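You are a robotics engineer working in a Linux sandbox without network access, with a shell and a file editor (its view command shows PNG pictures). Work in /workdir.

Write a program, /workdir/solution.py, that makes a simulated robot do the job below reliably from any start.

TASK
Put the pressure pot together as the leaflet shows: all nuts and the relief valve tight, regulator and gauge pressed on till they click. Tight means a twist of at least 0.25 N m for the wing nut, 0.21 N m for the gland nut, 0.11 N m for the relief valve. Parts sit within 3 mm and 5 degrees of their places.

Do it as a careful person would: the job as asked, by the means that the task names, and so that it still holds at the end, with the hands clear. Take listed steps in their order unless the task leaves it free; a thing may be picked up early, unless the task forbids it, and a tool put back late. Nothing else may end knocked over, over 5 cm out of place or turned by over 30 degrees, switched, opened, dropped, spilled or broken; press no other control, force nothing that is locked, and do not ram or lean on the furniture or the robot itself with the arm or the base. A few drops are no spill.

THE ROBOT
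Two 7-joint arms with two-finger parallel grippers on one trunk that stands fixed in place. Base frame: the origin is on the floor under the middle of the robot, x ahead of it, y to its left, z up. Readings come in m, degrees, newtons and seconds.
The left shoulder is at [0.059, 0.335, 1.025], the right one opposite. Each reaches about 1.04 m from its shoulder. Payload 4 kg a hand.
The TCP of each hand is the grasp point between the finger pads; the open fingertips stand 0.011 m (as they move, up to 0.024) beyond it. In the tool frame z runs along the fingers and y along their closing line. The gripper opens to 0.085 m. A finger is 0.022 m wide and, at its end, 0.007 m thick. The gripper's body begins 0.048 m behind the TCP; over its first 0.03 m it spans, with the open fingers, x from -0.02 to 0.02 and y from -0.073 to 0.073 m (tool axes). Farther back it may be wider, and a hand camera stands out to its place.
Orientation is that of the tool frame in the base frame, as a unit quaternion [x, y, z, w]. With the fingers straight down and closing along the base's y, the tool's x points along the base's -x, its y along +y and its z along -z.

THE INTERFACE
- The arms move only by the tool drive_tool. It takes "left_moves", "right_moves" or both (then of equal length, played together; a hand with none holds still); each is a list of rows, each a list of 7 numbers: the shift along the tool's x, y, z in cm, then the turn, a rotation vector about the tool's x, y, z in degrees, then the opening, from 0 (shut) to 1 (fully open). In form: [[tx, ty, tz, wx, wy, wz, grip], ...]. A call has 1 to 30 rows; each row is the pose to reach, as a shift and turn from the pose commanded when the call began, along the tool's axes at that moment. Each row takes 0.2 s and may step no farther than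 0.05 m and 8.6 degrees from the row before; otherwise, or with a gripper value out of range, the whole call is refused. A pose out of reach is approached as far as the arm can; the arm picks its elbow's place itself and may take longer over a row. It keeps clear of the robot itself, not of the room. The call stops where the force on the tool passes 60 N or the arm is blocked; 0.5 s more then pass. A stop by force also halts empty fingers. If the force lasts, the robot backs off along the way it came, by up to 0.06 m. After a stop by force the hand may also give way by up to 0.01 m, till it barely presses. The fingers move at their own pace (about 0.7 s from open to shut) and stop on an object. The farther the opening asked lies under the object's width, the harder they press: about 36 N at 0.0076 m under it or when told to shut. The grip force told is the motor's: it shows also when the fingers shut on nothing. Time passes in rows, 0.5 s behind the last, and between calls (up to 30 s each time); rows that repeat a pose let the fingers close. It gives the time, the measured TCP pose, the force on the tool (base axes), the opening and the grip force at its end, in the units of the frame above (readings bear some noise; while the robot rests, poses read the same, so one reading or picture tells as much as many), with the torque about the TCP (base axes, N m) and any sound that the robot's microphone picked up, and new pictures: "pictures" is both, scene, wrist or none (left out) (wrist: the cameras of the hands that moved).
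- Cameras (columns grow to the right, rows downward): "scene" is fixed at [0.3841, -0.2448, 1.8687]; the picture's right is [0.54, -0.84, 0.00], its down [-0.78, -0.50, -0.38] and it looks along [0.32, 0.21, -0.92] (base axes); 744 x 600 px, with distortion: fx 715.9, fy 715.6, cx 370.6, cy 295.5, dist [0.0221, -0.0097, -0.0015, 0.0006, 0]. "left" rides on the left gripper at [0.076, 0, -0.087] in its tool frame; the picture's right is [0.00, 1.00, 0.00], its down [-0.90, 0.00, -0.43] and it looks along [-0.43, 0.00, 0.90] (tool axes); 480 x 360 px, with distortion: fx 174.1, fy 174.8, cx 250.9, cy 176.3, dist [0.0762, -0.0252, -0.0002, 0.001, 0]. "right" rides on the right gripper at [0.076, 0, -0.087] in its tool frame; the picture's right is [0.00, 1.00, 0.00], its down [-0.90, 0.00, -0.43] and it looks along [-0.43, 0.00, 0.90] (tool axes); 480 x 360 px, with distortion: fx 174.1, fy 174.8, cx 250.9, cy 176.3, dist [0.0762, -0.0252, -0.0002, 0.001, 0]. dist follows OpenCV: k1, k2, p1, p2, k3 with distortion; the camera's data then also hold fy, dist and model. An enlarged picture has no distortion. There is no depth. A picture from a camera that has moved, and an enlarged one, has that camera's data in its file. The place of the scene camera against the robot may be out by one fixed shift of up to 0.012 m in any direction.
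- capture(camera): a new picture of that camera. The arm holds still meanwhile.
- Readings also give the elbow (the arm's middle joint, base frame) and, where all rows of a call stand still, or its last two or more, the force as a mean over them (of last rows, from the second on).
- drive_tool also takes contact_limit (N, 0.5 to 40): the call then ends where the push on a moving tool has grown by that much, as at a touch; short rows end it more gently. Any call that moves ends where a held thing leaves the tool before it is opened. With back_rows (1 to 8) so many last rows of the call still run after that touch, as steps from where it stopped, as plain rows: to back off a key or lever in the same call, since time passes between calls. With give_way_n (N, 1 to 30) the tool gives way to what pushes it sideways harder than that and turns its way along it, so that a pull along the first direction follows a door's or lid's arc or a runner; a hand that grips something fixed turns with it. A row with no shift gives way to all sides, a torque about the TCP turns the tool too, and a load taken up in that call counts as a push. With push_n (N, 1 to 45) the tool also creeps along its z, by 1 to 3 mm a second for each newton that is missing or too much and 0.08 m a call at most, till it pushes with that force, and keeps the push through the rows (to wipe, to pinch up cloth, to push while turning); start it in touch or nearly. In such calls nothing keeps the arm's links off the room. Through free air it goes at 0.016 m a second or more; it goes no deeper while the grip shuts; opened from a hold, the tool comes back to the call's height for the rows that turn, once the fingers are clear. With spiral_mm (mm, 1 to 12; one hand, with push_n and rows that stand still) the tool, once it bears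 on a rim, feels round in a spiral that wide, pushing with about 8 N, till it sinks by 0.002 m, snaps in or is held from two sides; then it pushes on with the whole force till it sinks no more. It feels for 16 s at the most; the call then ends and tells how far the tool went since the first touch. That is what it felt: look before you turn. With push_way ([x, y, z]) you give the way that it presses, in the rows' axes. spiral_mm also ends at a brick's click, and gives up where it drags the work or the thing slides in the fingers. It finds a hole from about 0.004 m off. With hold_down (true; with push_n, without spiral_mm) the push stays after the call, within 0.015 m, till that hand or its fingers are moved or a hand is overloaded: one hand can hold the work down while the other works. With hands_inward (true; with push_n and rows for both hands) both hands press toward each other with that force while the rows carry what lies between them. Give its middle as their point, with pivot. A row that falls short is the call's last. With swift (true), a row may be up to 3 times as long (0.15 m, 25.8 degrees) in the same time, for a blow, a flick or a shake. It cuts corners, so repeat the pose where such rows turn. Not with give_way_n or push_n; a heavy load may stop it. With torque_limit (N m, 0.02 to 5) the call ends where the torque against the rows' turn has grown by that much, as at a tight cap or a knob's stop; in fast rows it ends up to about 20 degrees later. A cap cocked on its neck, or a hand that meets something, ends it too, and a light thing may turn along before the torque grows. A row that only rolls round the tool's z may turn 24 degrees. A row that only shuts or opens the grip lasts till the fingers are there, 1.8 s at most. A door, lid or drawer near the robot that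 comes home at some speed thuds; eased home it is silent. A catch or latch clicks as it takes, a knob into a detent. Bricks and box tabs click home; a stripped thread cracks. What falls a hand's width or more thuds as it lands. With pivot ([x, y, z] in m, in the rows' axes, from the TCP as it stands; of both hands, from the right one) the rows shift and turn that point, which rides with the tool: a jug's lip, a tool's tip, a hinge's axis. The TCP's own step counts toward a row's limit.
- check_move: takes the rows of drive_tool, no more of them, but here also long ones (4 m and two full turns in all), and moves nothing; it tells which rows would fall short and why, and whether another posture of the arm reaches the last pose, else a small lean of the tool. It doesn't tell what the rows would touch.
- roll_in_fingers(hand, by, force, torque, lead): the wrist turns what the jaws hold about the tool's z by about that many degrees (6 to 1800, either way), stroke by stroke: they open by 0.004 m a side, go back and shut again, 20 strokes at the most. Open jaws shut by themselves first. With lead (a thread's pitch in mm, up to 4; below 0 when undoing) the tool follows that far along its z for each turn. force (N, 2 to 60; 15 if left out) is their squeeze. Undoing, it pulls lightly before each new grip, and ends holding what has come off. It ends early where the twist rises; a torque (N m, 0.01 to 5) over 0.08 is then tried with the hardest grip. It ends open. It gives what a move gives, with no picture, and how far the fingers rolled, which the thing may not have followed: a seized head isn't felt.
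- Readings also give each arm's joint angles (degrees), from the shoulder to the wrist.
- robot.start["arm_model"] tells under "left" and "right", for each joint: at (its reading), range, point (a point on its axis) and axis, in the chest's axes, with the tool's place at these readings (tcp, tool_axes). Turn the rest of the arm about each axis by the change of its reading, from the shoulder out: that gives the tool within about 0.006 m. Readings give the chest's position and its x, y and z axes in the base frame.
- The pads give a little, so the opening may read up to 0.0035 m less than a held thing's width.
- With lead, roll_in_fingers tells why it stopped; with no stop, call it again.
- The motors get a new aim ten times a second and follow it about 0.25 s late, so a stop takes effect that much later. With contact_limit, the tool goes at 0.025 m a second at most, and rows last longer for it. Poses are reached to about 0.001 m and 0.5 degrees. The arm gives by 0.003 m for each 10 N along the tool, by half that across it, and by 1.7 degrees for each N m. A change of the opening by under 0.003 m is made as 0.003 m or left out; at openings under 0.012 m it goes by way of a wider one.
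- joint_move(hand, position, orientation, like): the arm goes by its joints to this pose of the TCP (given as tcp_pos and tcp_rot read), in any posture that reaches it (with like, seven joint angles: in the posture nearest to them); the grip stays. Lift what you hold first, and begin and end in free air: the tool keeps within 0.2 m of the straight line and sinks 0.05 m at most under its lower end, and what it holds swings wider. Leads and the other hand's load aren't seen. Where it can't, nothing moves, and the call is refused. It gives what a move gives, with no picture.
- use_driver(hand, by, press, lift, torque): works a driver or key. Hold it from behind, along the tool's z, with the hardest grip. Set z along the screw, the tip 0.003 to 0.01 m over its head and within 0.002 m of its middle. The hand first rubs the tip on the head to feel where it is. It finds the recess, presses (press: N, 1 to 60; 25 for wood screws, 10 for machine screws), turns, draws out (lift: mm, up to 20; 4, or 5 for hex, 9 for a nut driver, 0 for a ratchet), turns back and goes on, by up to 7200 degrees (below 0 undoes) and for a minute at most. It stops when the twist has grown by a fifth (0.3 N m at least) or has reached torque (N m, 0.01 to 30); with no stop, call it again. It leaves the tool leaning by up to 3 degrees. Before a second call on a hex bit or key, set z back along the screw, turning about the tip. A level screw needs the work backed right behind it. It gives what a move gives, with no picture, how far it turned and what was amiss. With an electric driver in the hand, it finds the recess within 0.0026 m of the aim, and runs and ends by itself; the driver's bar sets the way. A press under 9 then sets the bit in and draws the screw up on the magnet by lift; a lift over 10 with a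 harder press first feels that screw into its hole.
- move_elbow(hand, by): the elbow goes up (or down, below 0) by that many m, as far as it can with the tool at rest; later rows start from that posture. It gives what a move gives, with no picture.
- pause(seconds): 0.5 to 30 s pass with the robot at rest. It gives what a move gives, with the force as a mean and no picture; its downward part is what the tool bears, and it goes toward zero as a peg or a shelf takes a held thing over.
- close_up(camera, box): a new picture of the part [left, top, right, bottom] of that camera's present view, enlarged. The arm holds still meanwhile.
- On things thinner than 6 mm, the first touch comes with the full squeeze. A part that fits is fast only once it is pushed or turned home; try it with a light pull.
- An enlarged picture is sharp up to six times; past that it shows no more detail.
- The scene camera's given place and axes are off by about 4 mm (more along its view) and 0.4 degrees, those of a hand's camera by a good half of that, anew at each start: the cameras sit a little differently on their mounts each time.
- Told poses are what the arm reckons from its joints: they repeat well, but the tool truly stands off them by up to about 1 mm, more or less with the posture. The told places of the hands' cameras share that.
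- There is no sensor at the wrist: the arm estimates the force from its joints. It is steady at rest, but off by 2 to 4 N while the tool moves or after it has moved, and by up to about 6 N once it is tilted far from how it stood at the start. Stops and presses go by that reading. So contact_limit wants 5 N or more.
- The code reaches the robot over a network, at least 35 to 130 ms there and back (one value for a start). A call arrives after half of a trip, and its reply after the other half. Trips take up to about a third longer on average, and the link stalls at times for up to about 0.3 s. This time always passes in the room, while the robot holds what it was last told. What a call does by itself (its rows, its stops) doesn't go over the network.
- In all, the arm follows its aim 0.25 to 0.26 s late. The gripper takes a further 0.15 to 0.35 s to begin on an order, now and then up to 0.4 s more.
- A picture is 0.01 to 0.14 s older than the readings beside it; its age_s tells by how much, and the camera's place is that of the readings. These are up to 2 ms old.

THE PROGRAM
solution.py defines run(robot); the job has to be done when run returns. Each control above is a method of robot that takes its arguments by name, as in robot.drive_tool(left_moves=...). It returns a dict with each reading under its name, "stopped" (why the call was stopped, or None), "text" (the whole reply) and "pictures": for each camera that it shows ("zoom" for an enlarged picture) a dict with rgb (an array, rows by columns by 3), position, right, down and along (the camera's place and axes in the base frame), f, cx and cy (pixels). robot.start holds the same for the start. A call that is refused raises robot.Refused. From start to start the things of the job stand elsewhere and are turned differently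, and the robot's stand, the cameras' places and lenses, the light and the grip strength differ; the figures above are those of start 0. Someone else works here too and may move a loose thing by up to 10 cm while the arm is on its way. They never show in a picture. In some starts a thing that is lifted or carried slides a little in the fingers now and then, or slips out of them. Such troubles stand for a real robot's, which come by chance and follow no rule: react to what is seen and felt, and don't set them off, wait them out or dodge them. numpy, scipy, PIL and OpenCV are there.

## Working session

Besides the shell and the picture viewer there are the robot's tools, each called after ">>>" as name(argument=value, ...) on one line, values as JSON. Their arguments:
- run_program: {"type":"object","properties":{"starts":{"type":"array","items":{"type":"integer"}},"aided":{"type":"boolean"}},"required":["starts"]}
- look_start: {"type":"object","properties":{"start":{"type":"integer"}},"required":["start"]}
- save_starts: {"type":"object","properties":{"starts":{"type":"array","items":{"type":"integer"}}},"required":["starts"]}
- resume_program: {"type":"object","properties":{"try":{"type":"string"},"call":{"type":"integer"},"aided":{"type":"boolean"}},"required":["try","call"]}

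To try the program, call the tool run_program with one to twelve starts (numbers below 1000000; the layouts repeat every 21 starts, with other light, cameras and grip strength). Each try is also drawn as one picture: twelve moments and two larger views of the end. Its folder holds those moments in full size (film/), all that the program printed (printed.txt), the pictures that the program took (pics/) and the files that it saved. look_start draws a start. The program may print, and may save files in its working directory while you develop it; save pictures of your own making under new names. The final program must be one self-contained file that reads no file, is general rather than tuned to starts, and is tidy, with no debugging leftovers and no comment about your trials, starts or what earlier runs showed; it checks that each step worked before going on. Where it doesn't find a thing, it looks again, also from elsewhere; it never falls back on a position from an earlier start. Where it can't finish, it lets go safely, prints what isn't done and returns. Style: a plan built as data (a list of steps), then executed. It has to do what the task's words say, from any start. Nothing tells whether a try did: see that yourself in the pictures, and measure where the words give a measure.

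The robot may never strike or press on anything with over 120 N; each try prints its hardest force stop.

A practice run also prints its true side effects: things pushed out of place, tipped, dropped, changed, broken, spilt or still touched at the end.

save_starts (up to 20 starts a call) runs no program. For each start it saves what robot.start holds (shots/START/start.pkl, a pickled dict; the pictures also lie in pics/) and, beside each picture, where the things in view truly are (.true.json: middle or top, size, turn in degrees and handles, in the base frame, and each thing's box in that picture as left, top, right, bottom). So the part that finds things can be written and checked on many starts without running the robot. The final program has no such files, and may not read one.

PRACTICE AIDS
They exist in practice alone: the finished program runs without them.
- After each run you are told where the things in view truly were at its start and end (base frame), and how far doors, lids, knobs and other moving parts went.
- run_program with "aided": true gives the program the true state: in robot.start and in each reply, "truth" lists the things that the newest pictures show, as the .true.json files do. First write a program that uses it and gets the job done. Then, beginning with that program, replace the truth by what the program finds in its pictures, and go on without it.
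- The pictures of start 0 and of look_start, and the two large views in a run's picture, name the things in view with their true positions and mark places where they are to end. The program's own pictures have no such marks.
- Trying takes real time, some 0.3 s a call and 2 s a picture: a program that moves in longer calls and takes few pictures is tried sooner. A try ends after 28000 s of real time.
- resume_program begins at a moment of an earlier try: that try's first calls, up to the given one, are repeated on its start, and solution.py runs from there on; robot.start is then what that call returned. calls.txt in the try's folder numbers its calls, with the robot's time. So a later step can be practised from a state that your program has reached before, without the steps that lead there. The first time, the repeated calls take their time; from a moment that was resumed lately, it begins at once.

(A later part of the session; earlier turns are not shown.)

```bash
cd /workdir; grep -n -B12 -A3 "refused" runs/043_start162/log.txt | head -120
```

```text
466-> pick wing nut
467-  #445 t777 l n6  (689.2 160.4 948.7) yaw166.4 ln0.3 F 0 -1 -1 Mz -0.21 gap42.5/0 q8,55,40,-9 
468-  #446 t780 l n13  (429.8 500.1 1020.6) yaw179.9 ln0.3 F -0 -0 -1 Mz -0.05 gap42.5/0 q-43,17,93,18 
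469-  #447 t783 r n14  (523.9 -367.0 942.6) yaw-127.9 ln0.3 F -0 -0 -0 Mz -0.18 gap26.9/0 q-39,80,91,175 right hand out of reach, approached as far as the arm can: row 8 (row 8: joint 6, 7 at its end (1 is at the shoulder); short by 0.009 m and 3.0 degrees)
470-  scan 0.95
471-  fit65 locate wing nut (599.4 -260.6 749.1) yaw 4.9 tilt 0.0 q0.71 d-0.1-0.1+1.1 TRUE+0.6-0.4-1.1 y+0 t0
472-  #450 t785 r n8  (524.3 -365.5 940.4) yaw-127.0 ln0.3 F -0 -1 -0 Mz 0.02 gap26.9/0 q-38,80,91,176 right hand out of reach, approached as far as the arm can: row 1 (row 1: joint 6, 7 at its end (1 is at the shoulder); short by 0.008 m and 2.0 degrees)
473-  scan 0.97
474-  fit66 locate wing nut (599.6 -260.5 748.7) yaw 5.1 tilt 0.0 q0.78 d+0.1+0.1-0.4 TRUE+0.4-0.5-0.7 y-0 t0
475-  fit67 settle wing nut (599.6 -260.5 748.8) yaw 5.1 tilt 0.0 q0.74 d-0.0-0.0+0.1 TRUE+0.4-0.5-0.8 y-0 t0
476-  fit68 settle wing nut (599.7 -260.3 748.0) yaw 5.2 tilt 0.0 q0.77 d+0.1+0.2+0.0 TRUE+0.3-0.7-0.0 y-0 t0
477-  #453 t787 r n8 con=7 (525.1 -363.0 938.1) yaw-127.0 ln0.3 F 1 -2 0 Mz 0.10 gap26.9/0 q-38,80,91,175 right hand out of reach, approached as far as the arm can: row 1 (row 1: joint 6, 7 at its end (1 is at the shoulder); short by 0.009 m and 2.0 degrees)
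478:!! trouble: a move was refused: row 1 steps farther than a row can; nothing moved
479-> recover
480-> search
481-> pick wing nut
482-  #454 t788 r n5  (522.5 -361.4 961.8) yaw-127.0 ln0.8 F 1 -2 -1 Mz -0.18 gap26.9/0 q-38,78,90,175 right hand out of reach, approached as far as the arm can: row 2 (row 2: joint 6, 7 at its end (1 is at the shoulder); short by 0.013 m and 0.0 degrees)
483-  #456 t790 r n8  (523.1 -359.4 960.5) yaw-127.0 ln0.8 F 0 -2 -0 Mz -0.25 gap26.9/0 q-38,78,90,175 right hand out of reach, approached as far as the arm can: row 1 (row 1: joint 6, 7 at its end (1 is at the shoulder); short by 0.006 m and 2.0 degrees)
484-  scan 0.95
485-  fit69 locate wing nut (599.7 -260.6 749.3) yaw 5.0 tilt 0.0 q0.68 d-0.0-0.2+1.3 TRUE+0.3-0.4-1.3 y-0 t0
486-  #459 t792 r n8  (523.5 -357.2 957.2) yaw-126.5 ln0.7 F 0 -2 -0 Mz -0.13 gap26.9/0 q-38,78,90,175 right hand out of reach, approached as far as the arm can: row 1 (row 1: joint 6, 7 at its end (1 is at the shoulder); short by 0.008 m and 2.0 degrees)
487-  scan 0.96
488-  fit70 locate wing nut (599.7 -260.4 748.7) yaw 5.1 tilt 0.0 q0.70 d+0.1+0.2-0.6 TRUE+0.3-0.6-0.7 y-0 t0
489-  fit71 settle wing nut (599.7 -260.5 749.2) yaw 5.0 tilt 0.0 q0.69 d-0.1-0.1+0.5 TRUE+0.3-0.5-1.2 y+0 t0
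490-  fit72 settle wing nut (599.8 -260.3 748.0) yaw 5.1 tilt 0.0 q0.72 d+0.1+0.2+0.0 TRUE+0.2-0.7-0.0 y-0 t0
491-  #462 t795 r n9 con=7 (524.2 -355.7 954.3) yaw-126.1 ln0.8 F -1 -1 -0 Mz -0.01 gap26.9/0 q-37,79,90,175 right hand out of reach, approached as far as the arm can: row 1 (row 1: joint 6, 7 at its end (1 is at the shoulder); short by 0.006 m and 1.0 degrees)
492:!! trouble: a move was refused: row 1 steps farther than a row can; nothing moved
493-> recover
494-> search
495-> pick wing nut
496-  #463 t796 r n5  (522.6 -353.6 967.3) yaw-126.0 ln1.5 F -0 -1 -2 Mz -0.10 gap26.9/0 q-37,77,90,175 right hand out of reach, approached as far as the arm can: row 2 (row 2: joint 6, 7 at its end (1 is at the shoulder); short by 0.023 m and 0.0 degrees)
497-  #465 t798 r n8  (522.2 -352.1 965.7) yaw-125.6 ln1.5 F -0 -1 -0 Mz -0.10 gap26.9/0 q-37,77,90,175 right hand out of reach, approached as far as the arm can: row 1 (row 1: joint 6, 7 at its end (1 is at the shoulder); short by 0.006 m and 2.0 degrees)
498-  scan 0.95
499-  fit73 locate wing nut (599.6 -260.6 749.1) yaw 4.8 tilt 0.0 q0.68 d-0.2+0.0+1.1 TRUE+0.4-0.4-1.1 y+0 t0
500-  #468 t800 r n8  (523.1 -349.7 963.7) yaw-125.5 ln1.5 F -1 -1 -0 Mz -0.02 gap26.9/0 q-37,77,90,175 right hand out of reach, approached as far as the arm can: row 1 (row 1: joint 6, 7 at its end (1 is at the shoulder); short by 0.008 m and 2.0 degrees)
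501-  scan 0.94
502-  fit74 locate wing nut (599.8 -260.4 749.3) yaw 5.2 tilt 0.0 q0.72 d+0.2+0.1+0.2 TRUE+0.2-0.6-1.3 y-0 t0
503-  fit75 settle wing nut (599.7 -260.5 749.2) yaw 4.9 tilt 0.0 q0.68 d-0.1-0.1-0.1 TRUE+0.3-0.5-1.2 y+0 t0
504-  fit76 settle wing nut (599.9 -260.3 748.0) yaw 5.2 tilt 0.0 q0.72 d+0.3+0.2+0.0 TRUE+0.1-0.7-0.0 y-0 t0
505-  #471 t802 r n9 con=7 (523.6 -347.6 959.4) yaw-125.0 ln1.5 F -1 -1 0 Mz 0.03 gap26.9/0 q-37,78,90,175 right hand out of reach, approached as far as the arm can: row 1 (row 1: joint 6, 7 at its end (1 is at the shoulder); short by 0.006 m and 1.0 degrees)
506:!! trouble: a move was refused: row 1 steps farther than a row can; nothing moved
507-> recover
508-> search
509-> pick wing nut
510-  #472 t804 r n5  (522.2 -346.6 972.7) yaw-125.1 ln1.5 F -0 -1 -0 Mz -0.32 gap26.9/0 q-36,76,89,176 right hand out of reach, approached as far as the arm can: row 2 (row 2: joint 6, 7 at its end (1 is at the shoulder); short by 0.023 m and 0.0 degrees)
511-  #474 t806 r n8  (522.2 -344.8 970.8) yaw-124.6 ln1.9 F 0 -1 0 Mz -0.18 gap26.9/0 q-36,76,90,175 right hand out of reach, approached as far as the arm can: row 1 (row 1: joint 6, 7 at its end (1 is at the shoulder); short by 0.006 m and 2.0 degrees)
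512-  scan 0.95
513-  fit77 locate wing nut (599.7 -260.4 749.2) yaw 5.0 tilt 0.0 q0.71 d-0.2-0.1+1.2 TRUE+0.3-0.6-1.2 y+0 t0
514-  #477 t808 r n8  (522.3 -342.7 968.4) yaw-124.2 ln1.7 F 0 -2 0 Mz 0.05 gap26.9/0 q-36,76,90,176 right hand out of reach, approached as far as the arm can: row 1 (row 1: joint 6, 7 at its end (1 is at the shoulder); short by 0.008 m and 2.0 degrees)
515-  scan 0.93
516-  fit78 locate wing nut (599.4 -260.2 749.3) yaw 4.9 tilt 0.0 q0.70 d+0.0+0.2+0.1 TRUE+0.6-0.8-1.3 y+0 t0
517-  fit79 settle wing nut (599.6 -260.4 749.4) yaw 4.9 tilt 0.0 q0.69 d+0.2-0.2+0.1 TRUE+0.4-0.6-1.4 y+0 t0
518-  fit80 settle wing nut (599.6 -260.0 748.0) yaw 4.9 tilt 0.0 q0.69 d+0.0+0.3+0.0 TRUE+0.4-1.0-0.0 y+0 t0
519-  #480 t810 r n9 con=7 (522.9 -340.0 964.6) yaw-123.7 ln1.7 F 0 -2 -0 Mz 0.01 gap26.9/0 q-36,77,90,176 right hand out of reach, approached as far as the arm can: row 1 (row 1: joint 6, 7 at its end (1 is at the shoulder); short by 0.007 m and 1.0 degrees)
520:!! trouble: a move was refused: row 1 steps farther than a row can; nothing moved
521-> recover
522-> search
523-> pick wing nut
524-  #481 t811 r n5  (521.3 -339.1 978.0) yaw-124.2 ln2.0 F -0 -1 -1 Mz -0.27 gap26.9/0 q-35,76,89,175 right hand out of reach, approached as far as the arm can: row 2 (row 2: joint 6, 7 at its end (1 is at the shoulder); short by 0.023 m and 0.0 degrees)
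525-  #483 t813 r n8  (521.2 -337.8 975.4) yaw-123.7 ln2.0 F -1 -1 -0 Mz -0.18 gap26.9/0 q-35,76,90,175 right hand out of reach, approached as far as the arm can: row 1 (row 1: joint 6, 7 at its end (1 is at the shoulder); short by 0.006 m and 2.0 degrees)
526-  scan 0.96
527-  fit81 locate wing nut (599.6 -260.6 748.6) yaw 5.1 tilt 0.0 q0.68 d-0.0+0.0+0.6 TRUE+0.4-0.4-0.6 y-0 t0
528-  #486 t816 r n8  (521.8 -336.1 973.3) yaw-123.3 ln2.0 F -0 -1 0 Mz -0.12 gap26.9/0 q-35,76,90,176 right hand out of reach, approached as far as the arm can: row 1 (row 1: joint 6, 7 at its end (1 is at the shoulder); short by 0.009 m and 2.0 degrees)
529-  scan 0.95
530-  fit82 locate wing nut (599.8 -260.8 749.0) yaw 5.1 tilt 0.0 q0.70 d+0.2-0.2+0.4 TRUE+0.2-0.2-1.0 y-0 t0
531-  fit83 settle wing nut (599.7 -260.8 748.9) yaw 5.2 tilt 0.0 q0.67 d-0.1+0.0-0.1 TRUE+0.3-0.2-0.9 y-0 t0
532-  fit84 settle wing nut (599.9 -260.7 748.0) yaw 5.2 tilt 0.0 q0.69 d+0.2+0.0+0.0 TRUE+0.1-0.3-0.0 y-0 t0
533-  #489 t818 r n9 con=7 (522.1 -333.9 969.2) yaw-122.7 ln2.5 F 0 -1 1 Mz 0.04 gap26.9/0 q-35,76,91,176 right hand out of reach, approached as far as the arm can: row 1 (row 1: joint 6, 7 at its end (1 is at the shoulder); short by 0.007 m and 1.0 degrees)
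534:!! trouble: a move was refused: row 1 steps farther than a row can; nothing moved
535-> recover
536-> search
537-> pick wing nut
538-  #490 t819 r n5  (521.0 -333.1 982.6) yaw-123.3 ln2.5 F 0 -0 -2 Mz 0.07 gap26.9/0 q-35,75,89,175 right hand out of reach, approached as far as the arm can: row 2 (row 2: joint 6, 7 at its end (1 is at the shoulder); short by 0.023 m and 0.0 degrees)
539-  #492 t821 r n8  (520.7 -332.3 980.7) yaw-123.0 ln2.6 F 0 -0 -1 Mz 0.16 gap26.9/0 q-35,75,90,175 right hand out of reach, approached as far as the arm can: row 1 (row 1: joint 6, 7 at its end (1 is at the shoulder); short by 0.006 m and 2.0 degrees)
540-  scan 0.96
541-  fit85 locate wing nut (599.5 -260.4 749.0) yaw 4.8 tilt 0.0 q0.73 d-0.1-0.0+0.9 TRUE+0.5-0.6-1.0 y+0 t0
542-  #495 t823 r n8  (520.9 -330.0 977.3) yaw-122.4 ln2.6 F 0 -1 0 Mz 0.13 gap26.9/0 q-35,75,90,176 right hand out of reach, approached as far as the arm can: row 1 (row 1: joint 6, 7 at its end (1 is at the shoulder); short by 0.009 m and 2.0 degrees)
543-  scan 0.94
544-  fit86 locate wing nut (599.5 -260.3 748.9) yaw 5.1 tilt 0.0 q0.70 d+0.0+0.2-0.1 TRUE+0.5-0.7-0.9 y-0 t0
545-  fit87 settle wing nut (599.5 -260.4 749.1) yaw 4.9 tilt 0.0 q0.70 d-0.0-0.1+0.2 TRUE+0.5-0.6-1.1 y+0 t0
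546-  fit88 settle wing nut (599.7 -260.2 748.0) yaw 5.1 tilt 0.0 q0.68 d+0.2+0.2+0.0 TRUE+0.3-0.8-0.0 y-0 t0
547-  #498 t825 r n9 con=7 (521.5 -327.7 973.6) yaw-121.8 ln2.6 F 1 -1 0 Mz -0.02 gap26.9/0 q-34,76,91,176 right hand out of reach, approached as far as the arm can: row 1 (row 1: joint 6, 7 at its end (1 is at the shoulder); short by 0.007 m and 1.0 degrees)
548:!! trouble: a move was refused: row 1 steps farther than a row can; nothing moved
549-> recover
550-> search
551-> pick wing nut
552-  #499 t827 r n5  (520.1 -326.9 985.3) yaw-122.4 ln2.8 F 1 -1 -0 Mz -0.14 gap26.9/0 q-34,75,90,175 right hand out of reach, approached as far as the arm can: row 2 (row 2: joint 6, 7 at its end (1 is at the shoulder); short by 0.024 m and 0.0 degrees)
553-  #501 t829 r n8  (520.2 -325.3 983.6) yaw-121.8 ln2.8 F 0 -1 -0 Mz -0.03 gap26.9/0 q-34,75,90,175 right hand out of reach, approached as far as the arm can: row 1 (row 1: joint 6, 7 at its end (1 is at the shoulder); short by 0.006 m and 2.0 degrees)
554-  scan 0.96
555-  fit89 locate wing nut (599.8 -260.6 748.3) yaw 5.2 tilt 0.0 q0.73 d+0.1-0.0+0.3 TRUE+0.2-0.4-0.3 y-0 t0
556-  #504 t831 r n9  (520.9 -322.9 980.1) yaw-121.8 ln2.8 F 0 -1 -0 Mz 0.06 gap26.9/0 q-34,75,90,175 right hand out of reach, approached as far as the arm can: row 1 (row 1: joint 6, 7 at its end (1 is at the shoulder); short by 0.006 m and 1.0 degrees)
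557-  scan 0.90
558-  fit90 locate wing nut (599.8 -260.2 748.7) yaw 5.1 tilt 0.0 q0.66 d-0.0+0.0+0.3 TRUE+0.2-0.8-0.7 y-0 t0
559-  fit91 settle wing nut (599.7 -260.5 748.5) yaw 5.2 tilt 0.0 q0.65 d-0.0-0.3-0.1 TRUE+0.3-0.5-0.5 y-0 t0
560-  fit92 settle wing nut (599.9 -260.2 748.0) yaw 5.2 tilt 0.0 q0.68 d+0.1+0.3+0.0 TRUE+0.1-0.8-0.0 y-0 t0
561-  #507 t833 r n9 con=7 (521.0 -321.1 975.5) yaw-121.3 ln2.8 F 0 -1 0 Mz 0.14 gap26.9/0 q-34,76,91,175 right hand out of reach, approached as far as the arm can: row 1 (row 1: joint 6, 7 at its end (1 is at the shoulder); short by 0.007 m and 1.0 degrees)
562:!! trouble: a move was refused: row 1 steps farther than a row can; nothing moved
563-> recover
564-> search
565-> pick wing nut
566-  #508 t834 r n5  (519.2 -320.2 988.8) yaw-121.3 ln3.4 F -0 -0 -1 Mz -0.01 gap26.9/0 q-34,74,90,175 right hand out of reach, approached as far as the arm can: row 2 (row 2: joint 6, 7 at its end (1 is at the shoulder); short by 0.023 m and 0.0 degrees)
567-  #510 t836 r n7  (519.7 -318.4 987.0) yaw-120.9 ln3.3 F -1 -1 0 Mz 0.10 gap26.9/0 q-33,74,90,176 right hand out of reach, approached as far as the arm can: row 1 (row 1: joint 6, 7 at its end (1 is at the shoulder); short by 0.007 m and 2.0 degrees)
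568-  scan 0.93
569-  fit93 locate wing nut (599.9 -260.1 748.5) yaw 5.2 tilt 0.0 q0.67 d+0.0+0.1+0.4 TRUE+0.1-0.9-0.5 y-0 t0
570-  #513 t839 r n9  (520.2 -316.7 983.5) yaw-120.9 ln3.3 F -1 -0 0 Mz 0.14 gap26.9/0 q-33,75,90,175 right hand out of reach, approached as far as the arm can: row 1 (row 1: joint 6, 7 at its end (1 is at the shoulder); short by 0.006 m and 1.0 degrees)
571-  scan 0.93
572-  fit94 locate wing nut (599.8 -260.1 748.7) yaw 5.1 tilt 0.0 q0.72 d+0.2-0.1+0.2 TRUE+0.2-0.9-0.7 y-0 t0
573-  fit95 settle wing nut (599.8 -260.1 748.9) yaw 5.1 tilt 0.0 q0.68 d-0.0+0.0+0.2 TRUE+0.2-0.9-0.9 y-0 t0
574-  fit96 settle wing nut (599.9 -260.1 748.0) yaw 5.1 tilt 0.0 q0.72 d+0.1-0.0+0.0 TRUE+0.1-0.9-0.0 y-0 t0
575-  #516 t841 r n9 con=7 (520.2 -315.6 978.9) yaw-120.4 ln3.6 F -0 -0 -0 Mz 0.01 gap26.9/0 q-33,75,91,175 right hand out of reach, approached as far as the arm can: row 1 (row 1: joint 6, 7 at its end (1 is at the shoulder); short by 0.007 m and 1.0 degrees)
576:!! trouble: a move was refused: row 1 steps farther than a row can; nothing moved
577-> recover
578-> search
579-> pick wing nut
580-  #517 t842 r n5  (518.7 -314.5 992.4) yaw-120.4 ln3.6 F 0 -1 -1 Mz -0.31 gap26.9/0 q-33,74,90,176 right hand out of reach, approached as far as the arm can: row 2 (row 2: joint 6, 7 at its end (1 is at the shoulder); short by 0.023 m and 0.0 degrees)
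581-  #519 t844 r n7  (518.5 -312.6 989.7) yaw-120.4 ln3.6 F 0 -1 -0 Mz 0.00 gap26.9/0 q-33,74,90,175 right hand out of reach, approached as far as the arm can: row 1 (row 1: joint 6, 7 at its end (1 is at the shoulder); short by 0.007 m and 2.0 degrees)
582-  scan 0.94
583-  fit97 locate wing nut (599.9 -260.6 748.6) yaw 5.5 tilt 0.0 q0.72 d-0.0-0.2+0.6 TRUE+0.1-0.4-0.6 y-0 t0
584-  #522 t846 r n9  (519.3 -310.6 986.1) yaw-119.8 ln4.1 F 0 -1 -1 Mz 0.13 gap26.9/0 q-33,74,91,175 right hand out of reach, approached as far as the arm can: row 1 (row 1: joint 6, 7 at its end (1 is at the shoulder); short by 0.006 m and 1.0 degrees)
585-  scan 0.93
```

```bash
cd /workdir; cat src/50_plan.py src/70_crew.py
```

```text
# ---------------------------------------------------------------- the plan

@dataclass(frozen=True)
class Grip:
    """How a part is taken. Lengths are in mm."""
    width: float                 # between the pads
    tips: float                  # the fingertips' height above the part's underside
    waist: float                 # the height at which it is taken when it leans or lies
    room: float = 5              # beside each pad on the way down
    squeeze: float = 99          # how far under its width the fingers are told to go
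    wall: float = 0              # the radius of the wall, for a ring or a cup that is taken by it
    yaws: tuple = None           # the tool's headings on the part that suit; any if None
    leans: tuple = (0, 10, 20, 30, 40, 50)
    asides: tuple = (0,)         # how far off the pads' middle it may be held


@dataclass(frozen=True)
class Thread:
    pitch: float                 # mm
    stroke: float                # degrees
    step: float                  # degrees between two looks, near the end
    swing: float                 # mm: how wide the fingers open to go back
    free: float                  # the turns that it takes at least
    most: float                  # and at most, till it is tight
    winged: bool = False         # once it is tight, wings force the fingers apart; else the fingers slip on it


@dataclass(frozen=True)
class Step:
    """One part to fit. Lengths are in mm in the pot's frame, heights those of the part's underside."""
    kind: str
    way: str                     # the Job method that fits it
    at: tuple                    # where it sits
    mouth: float                 # the height at which it meets what guides it
    short: float = 0             # how far above its seat it is let go, or comes to rest by itself
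    keyed: bool = False          # whether it has to face as the pot does
    thread: Thread = None


GRIPS = {
    "liner": Grip(3, 73, 84, room=12, wall=60),
    "gasket": Grip(10.5, -1, 2, room=7, squeeze=6, wall=71),
    "lid": Grip(26, 8, 18),
    "washer": Grip(22, -1.5, 2, squeeze=4, leans=(0, 10, 20), asides=(0, 6, -6)),
    "wing nut": Grip(17, 3.5, 7, yaws=(90, 270), leans=(0,)),
    "tube": Grip(12, 130, 141, room=7),
    "gland nut": Grip(31, 4, 8, leans=(0,)),
    "valve": Grip(20, 12, 14, leans=(0,)),
    "regulator": Grip(30, 22, 47, yaws=(60, 75, 90, 105, 120, 240, 255, 270, 285, 300)),
    "gauge": Grip(41, 22, 28),
}
ACROSS_WINGS = Grip(37, 8, 13, yaws=(0, 10, 20, 160, 170, 180, 190, 200, 340, 350))      # for a wing nut that lies
WING_THREAD = Thread(pitch=1.25, stroke=180, step=15, swing=46, free=6.0, most=8.2, winged=True)
GLAND_THREAD = Thread(pitch=1.5, stroke=180, step=20, swing=38, free=2.75, most=4.4)
VALVE_THREAD = Thread(pitch=1.5, stroke=90, step=30, swing=26, free=3.75, most=5.3)
SAFE_TWIST = 0.45                # N m: more than any thread needs
SEATED = 3.2 * MM                # a part that is seen no higher than this over its seat is down on it

PLAN = [
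    Step("liner", "drop_in", (0, 0, 5), mouth=102, short=25),
    Step("gasket", "lay_round", (0, 0, 100), mouth=104, short=2.8),
    Step("lid", "set_down", (0, 0, LID_SEAT), mouth=125.5, keyed=True),
    *[Step("washer", "drop_in", (*at, 110), mouth=125.5, short=2.5) for at in STUDS],
    *[Step("wing nut", "screw_on", (*at, 113.6), mouth=125.5, short=8.6, thread=WING_THREAD) for at in STUDS],
    Step("tube", "set_down", (0, 0, 16), mouth=138),
    Step("gland nut", "screw_on", (0, 0, 131), mouth=168, short=4.6, thread=GLAND_THREAD),
    Step("valve", "screw_on", (*VALVE_PORT, 118), mouth=127.5, short=6, thread=VALVE_THREAD),
    Step("gauge", "press_on", (*GAUGE_PORT, 118), mouth=131, short=2, keyed=True),
    Step("regulator", "press_on", (*REGULATOR_PORT, 118), mouth=131, short=2, keyed=True),
]


# ---------------------------------------------------------------- moving about and looking

CLEAR = 0.42             # the quality from which a sighting is believed
ALOFT = BENCH + 0.34     # a height at which an arm can swing freely
PARKED = {side: Pose((0.43, np.copysign(0.5, at[1]), 1.02), tool_axes(180)) for side, at in SHOULDERS.items()}


class Lost(Trouble):
    """A thing has to be looked for anew."""

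    def __init__(self, part, why=None):
        super().__init__(why or f"the {part.kind} isn't where it was")
        part.missing = True


class Gone(Trouble):
    """A thing isn't to be seen anywhere on the bench."""


@dataclass
class Candidate:
    """Where a picture from that eye seems to show a part."""
    score: float
    kind: str
    pose: Pose
    eye: np.ndarray

    @property
    def middle(self):
        return self.pose(SHAPES[self.kind].middle)


def make_out(views, part):
    """How a part stands, leans or lies about where it was seen, from several pictures."""
    spot = np.array([*part.pose(part.shape.middle)[:2], outline(part.shape, part.pose)[:, 2].min()])

    def refine(shape, poses):
        guess = likeliest(views, shape, poses, 3)
        return fit(views, shape, guess, (0.005,) * 3 + (0.2, 0.2, 0.1), reach=(6 if part.big else 3) * MM)

    def best(shape, tilts):
        sightings = []
        for view, tilt in product(views, tilts):
            pose = find_yaw(view, shape, scan(view, shape, part.fallen(spot, [tilt]), part.leeway)[0][1])
            sight = unit(view.eye - pose(shape.middle))
            sightings.append(refine(shape, [pose.shifted(sight * along * MM) for along in range(-20, 21, 2)]))
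        pose = likeliest(views, shape, [seen.pose for seen in sightings])
        if shape.bar:
            ways = pose, pose.swung(turn(pose.R[:, 0], 180), pose(shape.middle))
            return refine(shape, [way.shifted(way.R[:, 2] * along * MM) for way in ways for along in range(-70, 71, 2)])
        return next(seen for seen in sightings if seen.pose is pose)

    seen = max(best(part.shape, [0]), best(FALLEN[part.kind], part.tilts), key=lambda seen: seen.quality)
    if seen.pose.tilt < UPRIGHT:
        seen.pose = find_yaw(views[0], part.shape, Pose.upright(seen.pose.p, seen.pose.yaw))
    return seen


class Crew:
    """The two hands over the bench."""

    def __init__(self, robot):
        self.hands = {side: Hand(robot, side) for side in SHOULDERS}
        self.bench = Bench()
        self.pot = self.bench.pot
        self.doubts = []                             # the candidates that a closer look didn't bear out

    def travel(self, hand, goal, pace=0.04, z=None, opening=None):
        """Up (to the height `z`, or well over all things), across, opening the fingers if asked, and down to `goal`."""
        for _ in range(2):
            if hand.wound:
                hand.go(hand.aim.at_height(max(hand.aim.p[2], ALOFT)))
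                hand.unwind(PARKED[hand.side].at_height(ALOFT))
            over = z or self.bench.safe_height(hand.aim, goal, hand.load)
            if hand.aim.p[2] < over - 3 * MM:
                hand.go(hand.aim.at_height(over), pace)
            hand.opening = opening or hand.opening
            if goal.p[2] < over - 3 * MM:
                hand.go(goal.at_height(over), pace)
            hand.go(goal, pace)
            if not hand.wound:
                return

    def carry(self, hand, goal):
        """Takes a load low over the bench, and lifts it to `goal` only beside the pot."""
        via = self.bench.way_in(hand, goal)
        if via:
            self.travel(hand, via, pace=0.03, z=via.p[2])
        self.travel(hand, goal, pace=0.03)

    def park(self, hand):
        rest = PARKED[hand.side]
        if flat(hand.aim.p - rest.p) > 0.02:
            self.travel(hand, rest.at_height(max(rest.p[2], self.bench.safe_height(hand.aim, rest, hand.load))))

    def take_turn(self, hand):
        """Brings the other hand out of the way."""
        for other in self.hands.values():
            if other is not hand:
                self.park(other)

    def free_hand(self, point):
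        return min(self.hands.values(), key=lambda hand: (hand.load is not None, flat(point - SHOULDERS[hand.side])))

    def look(self, hand, points, *subjects):
        """An enlarged picture of these things."""
        return hand.look(points, self.bench.cover(*subjects))

    @staticmethod
    def locate(view, part, radius, swing):
        """A standing part within `radius` and `swing` degrees of how it stood."""
        score, pose = scan(view, part.shape, [part.pose], radius)[0]
        guess = find_yaw(view, part.shape, pose, swing)
        seen = fit([view], part.shape, guess, (0.02, 0.02, 0.004, 0, 0, 0.1), reach=(6 if part.big else 3) * MM)
        return seen if score > 0.3 else Sighting(seen.pose, 0.0)

    def sight(self, hand, part, radius, swing=180):
        """Measures anew where a part stands. Gives the picture."""
        view = self.look(hand, outline(part.shape, part.pose, radius), part)
        seen = self.locate(view, part, radius, swing)
        if seen.quality < CLEAR:
            raise Lost(part)
        if part is self.pot:
            seen = fit([view], part.shape, seen.pose.at_height(BENCH), (0.02, 0.02, 0, 0, 0, 0.1))
        part.pose = seen.pose
        return view

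    def hover(self, hand, point, height, lean=0.0):
        """Puts the hand over a point, its camera on the far side."""
        R = tool_axes(bearing(hand.side, point) + 180, -lean)
        self.travel(hand, Pose(point + UP * height - R[:, 0] * 0.02, R), opening=FULL)

    # ------------------------------------------------------------ searching

    def candidates(self, hand, parts, middle, radius):
        """Where parts like these may be within a square. Those that have got lost may lean or lie."""
        kinds = {part.kind: part for part in parts}.values()
        reach = radius + max(part.shape.radius for part in kinds)
        view = self.look(hand, np.vstack([middle + CORNERS * reach + UP * z for z in (0, 0.06)]), *parts)
        found = []
        for part in kinds:
            level = middle + UP * (max(part.levels[0], BENCH + 0.008 * (not part.big)) - BENCH)
            spots, spread = (middle + UP * 0.004 if part.home else level) + CORNERS * radius / 2, radius / 2 + 2 * MM
            trials = [(part.shape, [Pose(spot)]) for spot in spots]
            trials += [(FALLEN[part.kind], part.fallen(spot, part.tilts)) for spot in spots if part.home]
            hits = [(*hit, shape) for shape, poses in trials for hit in scan(view, shape, poses, spread, count=3)]
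            for score, pose, shape in sorted(hits, key=lambda hit: -hit[0])[:12 if part.home else 8]:
                if score > 0.35:
                    shape = shape if part.big or shape.period < 360 else shape.plain
                    sway = 0.1 * (pose.tilt > 1)
                    seen = fit([view], shape, find_yaw(view, shape, pose), (0.005, 0.005, 0.004, sway, sway, 0.1))
                    found.append(Candidate(score * seen.quality, part.kind, seen.pose, view.eye))
        return found

    def explained(self, candidate):
        """Whether a known thing lies on the line of sight to it."""
        eye, pose = candidate.eye, candidate.pose
        top = candidate.middle + UP * SHAPES[candidate.kind].height / 2 * pose.R[2, 2]
        beyond = eye + (top - eye) * (eye[2] - pose.p[2] - 4 * MM) / (eye[2] - top[2])
        return behind(self.bench.solids(sure=True), beyond[None], eye, 3 * MM)[0]

    def taken(self, kind, middle):
        """Whether a known part of that kind has its middle there."""
        return any(flat(self.bench.place_of(other)(other.shape.middle) - middle) < 0.008
                   for other in self.bench.parts if other.kind == kind and self.bench.place_of(other) and not other.missing)

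    def assign(self, found):
        """Gives the missing parts the best places that no other thing explains; lost ones after a closer look."""
        for candidate in sorted(found, key=lambda candidate: -candidate.score):
            part = next((part for part in self.missing if part.kind == candidate.kind and not part.home), None)
            if part and candidate.score > 0.3 and not self.explained(candidate):
                pose, sight = candidate.pose, candidate.pose(UP * part.shape.height) - candidate.eye
                level = part.levels[np.argmin(np.abs(part.levels - pose.p[2]))]
                part.pose, part.missing = pose.shifted(sight * (level - pose.p[2]) / sight[2]), False

        def trust(candidate):
            doubts = sum(candidate.kind == other.kind and flat(candidate.middle - other.middle) < 0.012 for other in self.doubts)
            return candidate.score * 0.5 ** (doubts + self.explained(candidate)) * (not self.taken(candidate.kind, candidate.middle))
        for part in [part for part in self.missing if part.home]:
            for _ in range(3):
                best = max((candidate for candidate in found if candidate.kind == part.kind), key=trust, default=None)
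                if not best or trust(best) < 0.17 or self.examine(part, best.pose):
                    break
                self.doubts.append(best)

    def examine(self, part, guess):
        """Looks from three sides where a lost part seems to be. True if it is there, and then has its pose."""
        middle, views = guess(part.shape.middle), []
        hand = self.free_hand(middle)
        self.take_turn(hand)
        part.pose = guess
        for lean in range(0, 60, 10):
            R = tool_axes(bearing(hand.side, middle) + 180, -lean)
            tool = Pose(middle - R[:, 2] * (0.05 + part.shape.extent), R)
            tool = tool.at_height(max(tool.p[2], self.bench.safe_height(tool, tool)))
            if reach_left(hand.side, tool) > 0:
                break
        vantages = self.bench.vantages(hand.side, part, tool, overhead=False)
        for vantage in vantages[:1] + vantages[3:5]:
            self.travel(hand, vantage, opening=FULL)
            views.append(self.look(hand, outline(part.shape, guess, part.leeway), part))
        seen = make_out(views, part)
        if seen.quality > CLEAR and not self.taken(part.kind, seen.pose(part.shape.middle)):
            part.pose, part.missing = seen.pose, False
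        return not part.missing

    def raise_camera(self, hand, eye):
        """Puts a hand's camera there, looking straight down."""
        R = tool_axes(180, -25.5)
        self.travel(hand, Pose(eye - R @ CAMERA.p, R), pace=0.045, opening=FULL)

    def survey(self, parts, ahead, aside):
        """Looks over the whole bench from one pair of places."""
        found = []
        big, small = [part for part in parts if part.big], [part for part in parts if not part.big]
        for hand in self.hands.values():
            if hand.load is None:
                way = np.sign(SHOULDERS[hand.side][1])
                self.raise_camera(hand, np.array([ahead, way * aside, BENCH + 0.43]))
                if big:
                    found += self.candidates(hand, big, np.array([0.75, way * 0.24, BENCH]), 0.29)
                for x, y in product((0.615, 0.865), (0.14, 0.42)) if small else ():
                    found += self.candidates(hand, small, np.array([x, way * y, BENCH]), 0.14)
        return found

    @property
    def missing(self):
        return [part for part in [self.pot] + self.bench.parts if part.missing]

    def search(self):
        """Finds the missing parts: first near their last place, then all over the bench from several sides."""
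        for part in self.missing:
            if part.pose:
                last = part.pose.at_height(BENCH).p
                hand = self.free_hand(last)
                self.take_turn(hand)
                self.raise_camera(hand, np.array([np.clip(last[0] - 0.1, 0.5, 0.7), last[1], BENCH + 0.38]))
                self.assign(self.candidates(hand, [part], last, 0.125))
            if part.missing and part.home and not self.pot.missing:
                hand = self.free_hand(self.bench.deck)
                self.take_turn(hand)
                self.raise_camera(hand, self.bench.deck + (-0.04, 0, 0.3))
                self.assign([candidate for candidate in self.candidates(hand, [part], self.bench.deck, 0.095)
                             if flat(candidate.middle - self.bench.deck) < 0.1])
        for ahead, aside in ((0.55, 0.24), (0.66, 0.36), (0.5, 0.16)):
            if self.missing:
                for hand in self.hands.values():
                    if hand.load or abs(hand.aim.p[1]) < 0.15 or hand.aim.p[1] * SHOULDERS[hand.side][1] < 0:
                        self.park(hand)
                self.assign(self.survey(self.missing, ahead, aside))
        if self.missing:
            raise Gone("can't find the " + ", ".join(part.kind for part in self.missing))

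    def measure_pot(self, hand):
        self.take_turn(hand)
        self.hover(hand, self.pot.pose.p, 0.24, lean=10 + 120 * max(flat(self.pot.pose.p - SHOULDERS[hand.side]) - 0.62, 0))
        self.sight(hand, self.pot, 0.025)

    def check_pot(self, hand, swing=0):
        """Measures the pot anew: it may have been nudged, and turned by up to `swing` degrees."""
        shape, play = self.pot.shape, (0.003, 0.003, 0.0002, 0, 0)
        view = self.look(hand, outline(shape, self.pot.pose, 0.005), self.pot)
        rim = fit([view], shape.plain, self.pot.pose, (*play, 0), reach=5 * MM)
        seen = fit([view], shape, find_yaw(view, shape, rim.pose, swing), (*play, 0.02), reach=2.5 * MM)
        if seen.quality < CLEAR:
            raise Lost(self.pot)
        self.pot.pose = seen.pose

    def calibrate(self, hand):
        """Finds how the hand's camera really sits, from views of the pot all round."""
        self.take_turn(hand)
        shape, views = self.pot.shape, []
        for roll, height in ((180, 0.08), (275, 0.032), (180, 0.032), (85, 0.032)):
            tool = Pose(self.pot.pose.p + UP * (shape.height + height), tool_axes(bearing(hand.side, self.pot.pose.p) + roll))
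            if views:
                hand.move(tool)
            else:
                self.travel(hand, tool, opening=FULL)
            views.append(self.look(hand, outline(shape, self.pot.pose, 0.01), self.pot))
        guess = self.locate(views[0], self.pot, 0.015, 20).pose.at_height(BENCH)
        seen = fit(views, shape, guess, (0.02, 0.02, 0, 0, 0, 0.1), reach=8 * MM, mount_play=(0.003,) * 3 + (0.005,) * 3)
        if seen.quality < 0.55:
            raise Lost(self.pot)
        hand.mount, self.pot.pose = views[0].mount, seen.pose

    def check_load(self, hand):
        """Measures how the part lies in the fingers."""
        load, part, shape = hand.load, hand.load.part, hand.load.part.shape
        around = outline(shape, hand.pose @ load.pose, 0.012)
        view = hand.look(np.vstack([around, around - UP * 0.012]), self.bench.cover(), past_load=False)
        hand.check_hold()
        tool = hand.pose
        was = tool @ load.pose
        spun = find_yaw(view, shape, was, 20 if load.quality else 0)
        axes = np.column_stack([np.cross(tool.R[:, 1], was.R[:, 2]), tool.R[:, 1], was.R[:, 2]])

        def change(seen):
            return np.linalg.norm(seen.pose.p - was.p), degrees_between(seen.pose.R[:, 2], was.R[:, 2])

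        def best(guesses, play, **options):
            return max((fit([view], shape, guess, play, axes, **options) for guess in guesses),
                       key=lambda seen: seen.quality - np.dot((3, 0.003), change(seen)))

        asides = (0,) if load.quality else (0, 1.2, -1.2)
        seen = best([spun.shifted(tool.R[:, 1] * y * MM) for y in asides], (0.001, 0.002, 0.0001, 0.003, 0.003, 0.02))
        steady = seen.quality > max(0.7 * load.quality, CLEAR)
        if steady and not load.quality:
            load.pose, load.quality = tool.inverse() @ seen.pose, seen.quality
        elif steady and change(seen)[0] < 0.6 * MM:
            twisted = wrap((was.inverse() @ seen.pose).yaw)
            load.pose = load.pose.spun(twisted if abs(twisted) > 1.2 else 0)
        else:
            sags = (0, 5, -5, 10, -10) if GRIPS[part.kind].wall else (0,)
            swung = [spun.swung(turn(axes[:, 1], swing) @ turn(axes[:, 0], sag), tool.p)
                     for swing in (0, 5, -5, 12, -12) for sag in sags]
            sunk = [likeliest([view], shape, [pose.shifted(-UP * slide * MM) for slide in range(3, 27, 2)], 3) for pose in swung]
            seen = best([seen.pose] + swung + sunk, (0.003, 0.002, 0.004, 0.1 if len(sags) > 1 else 0.02, 0.1, 0.05), reach=4 * MM)
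            if seen.quality < CLEAR:
                raise Trouble(f"the {part.kind} can't be made out in the fingers")
            load.pose, load.quality = tool.inverse() @ seen.pose, seen.quality
            if np.any(np.greater(change(seen), (1.2 * MM, 3))) and shape.height < 0.1 and not part.big:
                raise Trouble(f"the {part.kind} slid in the fingers")
```

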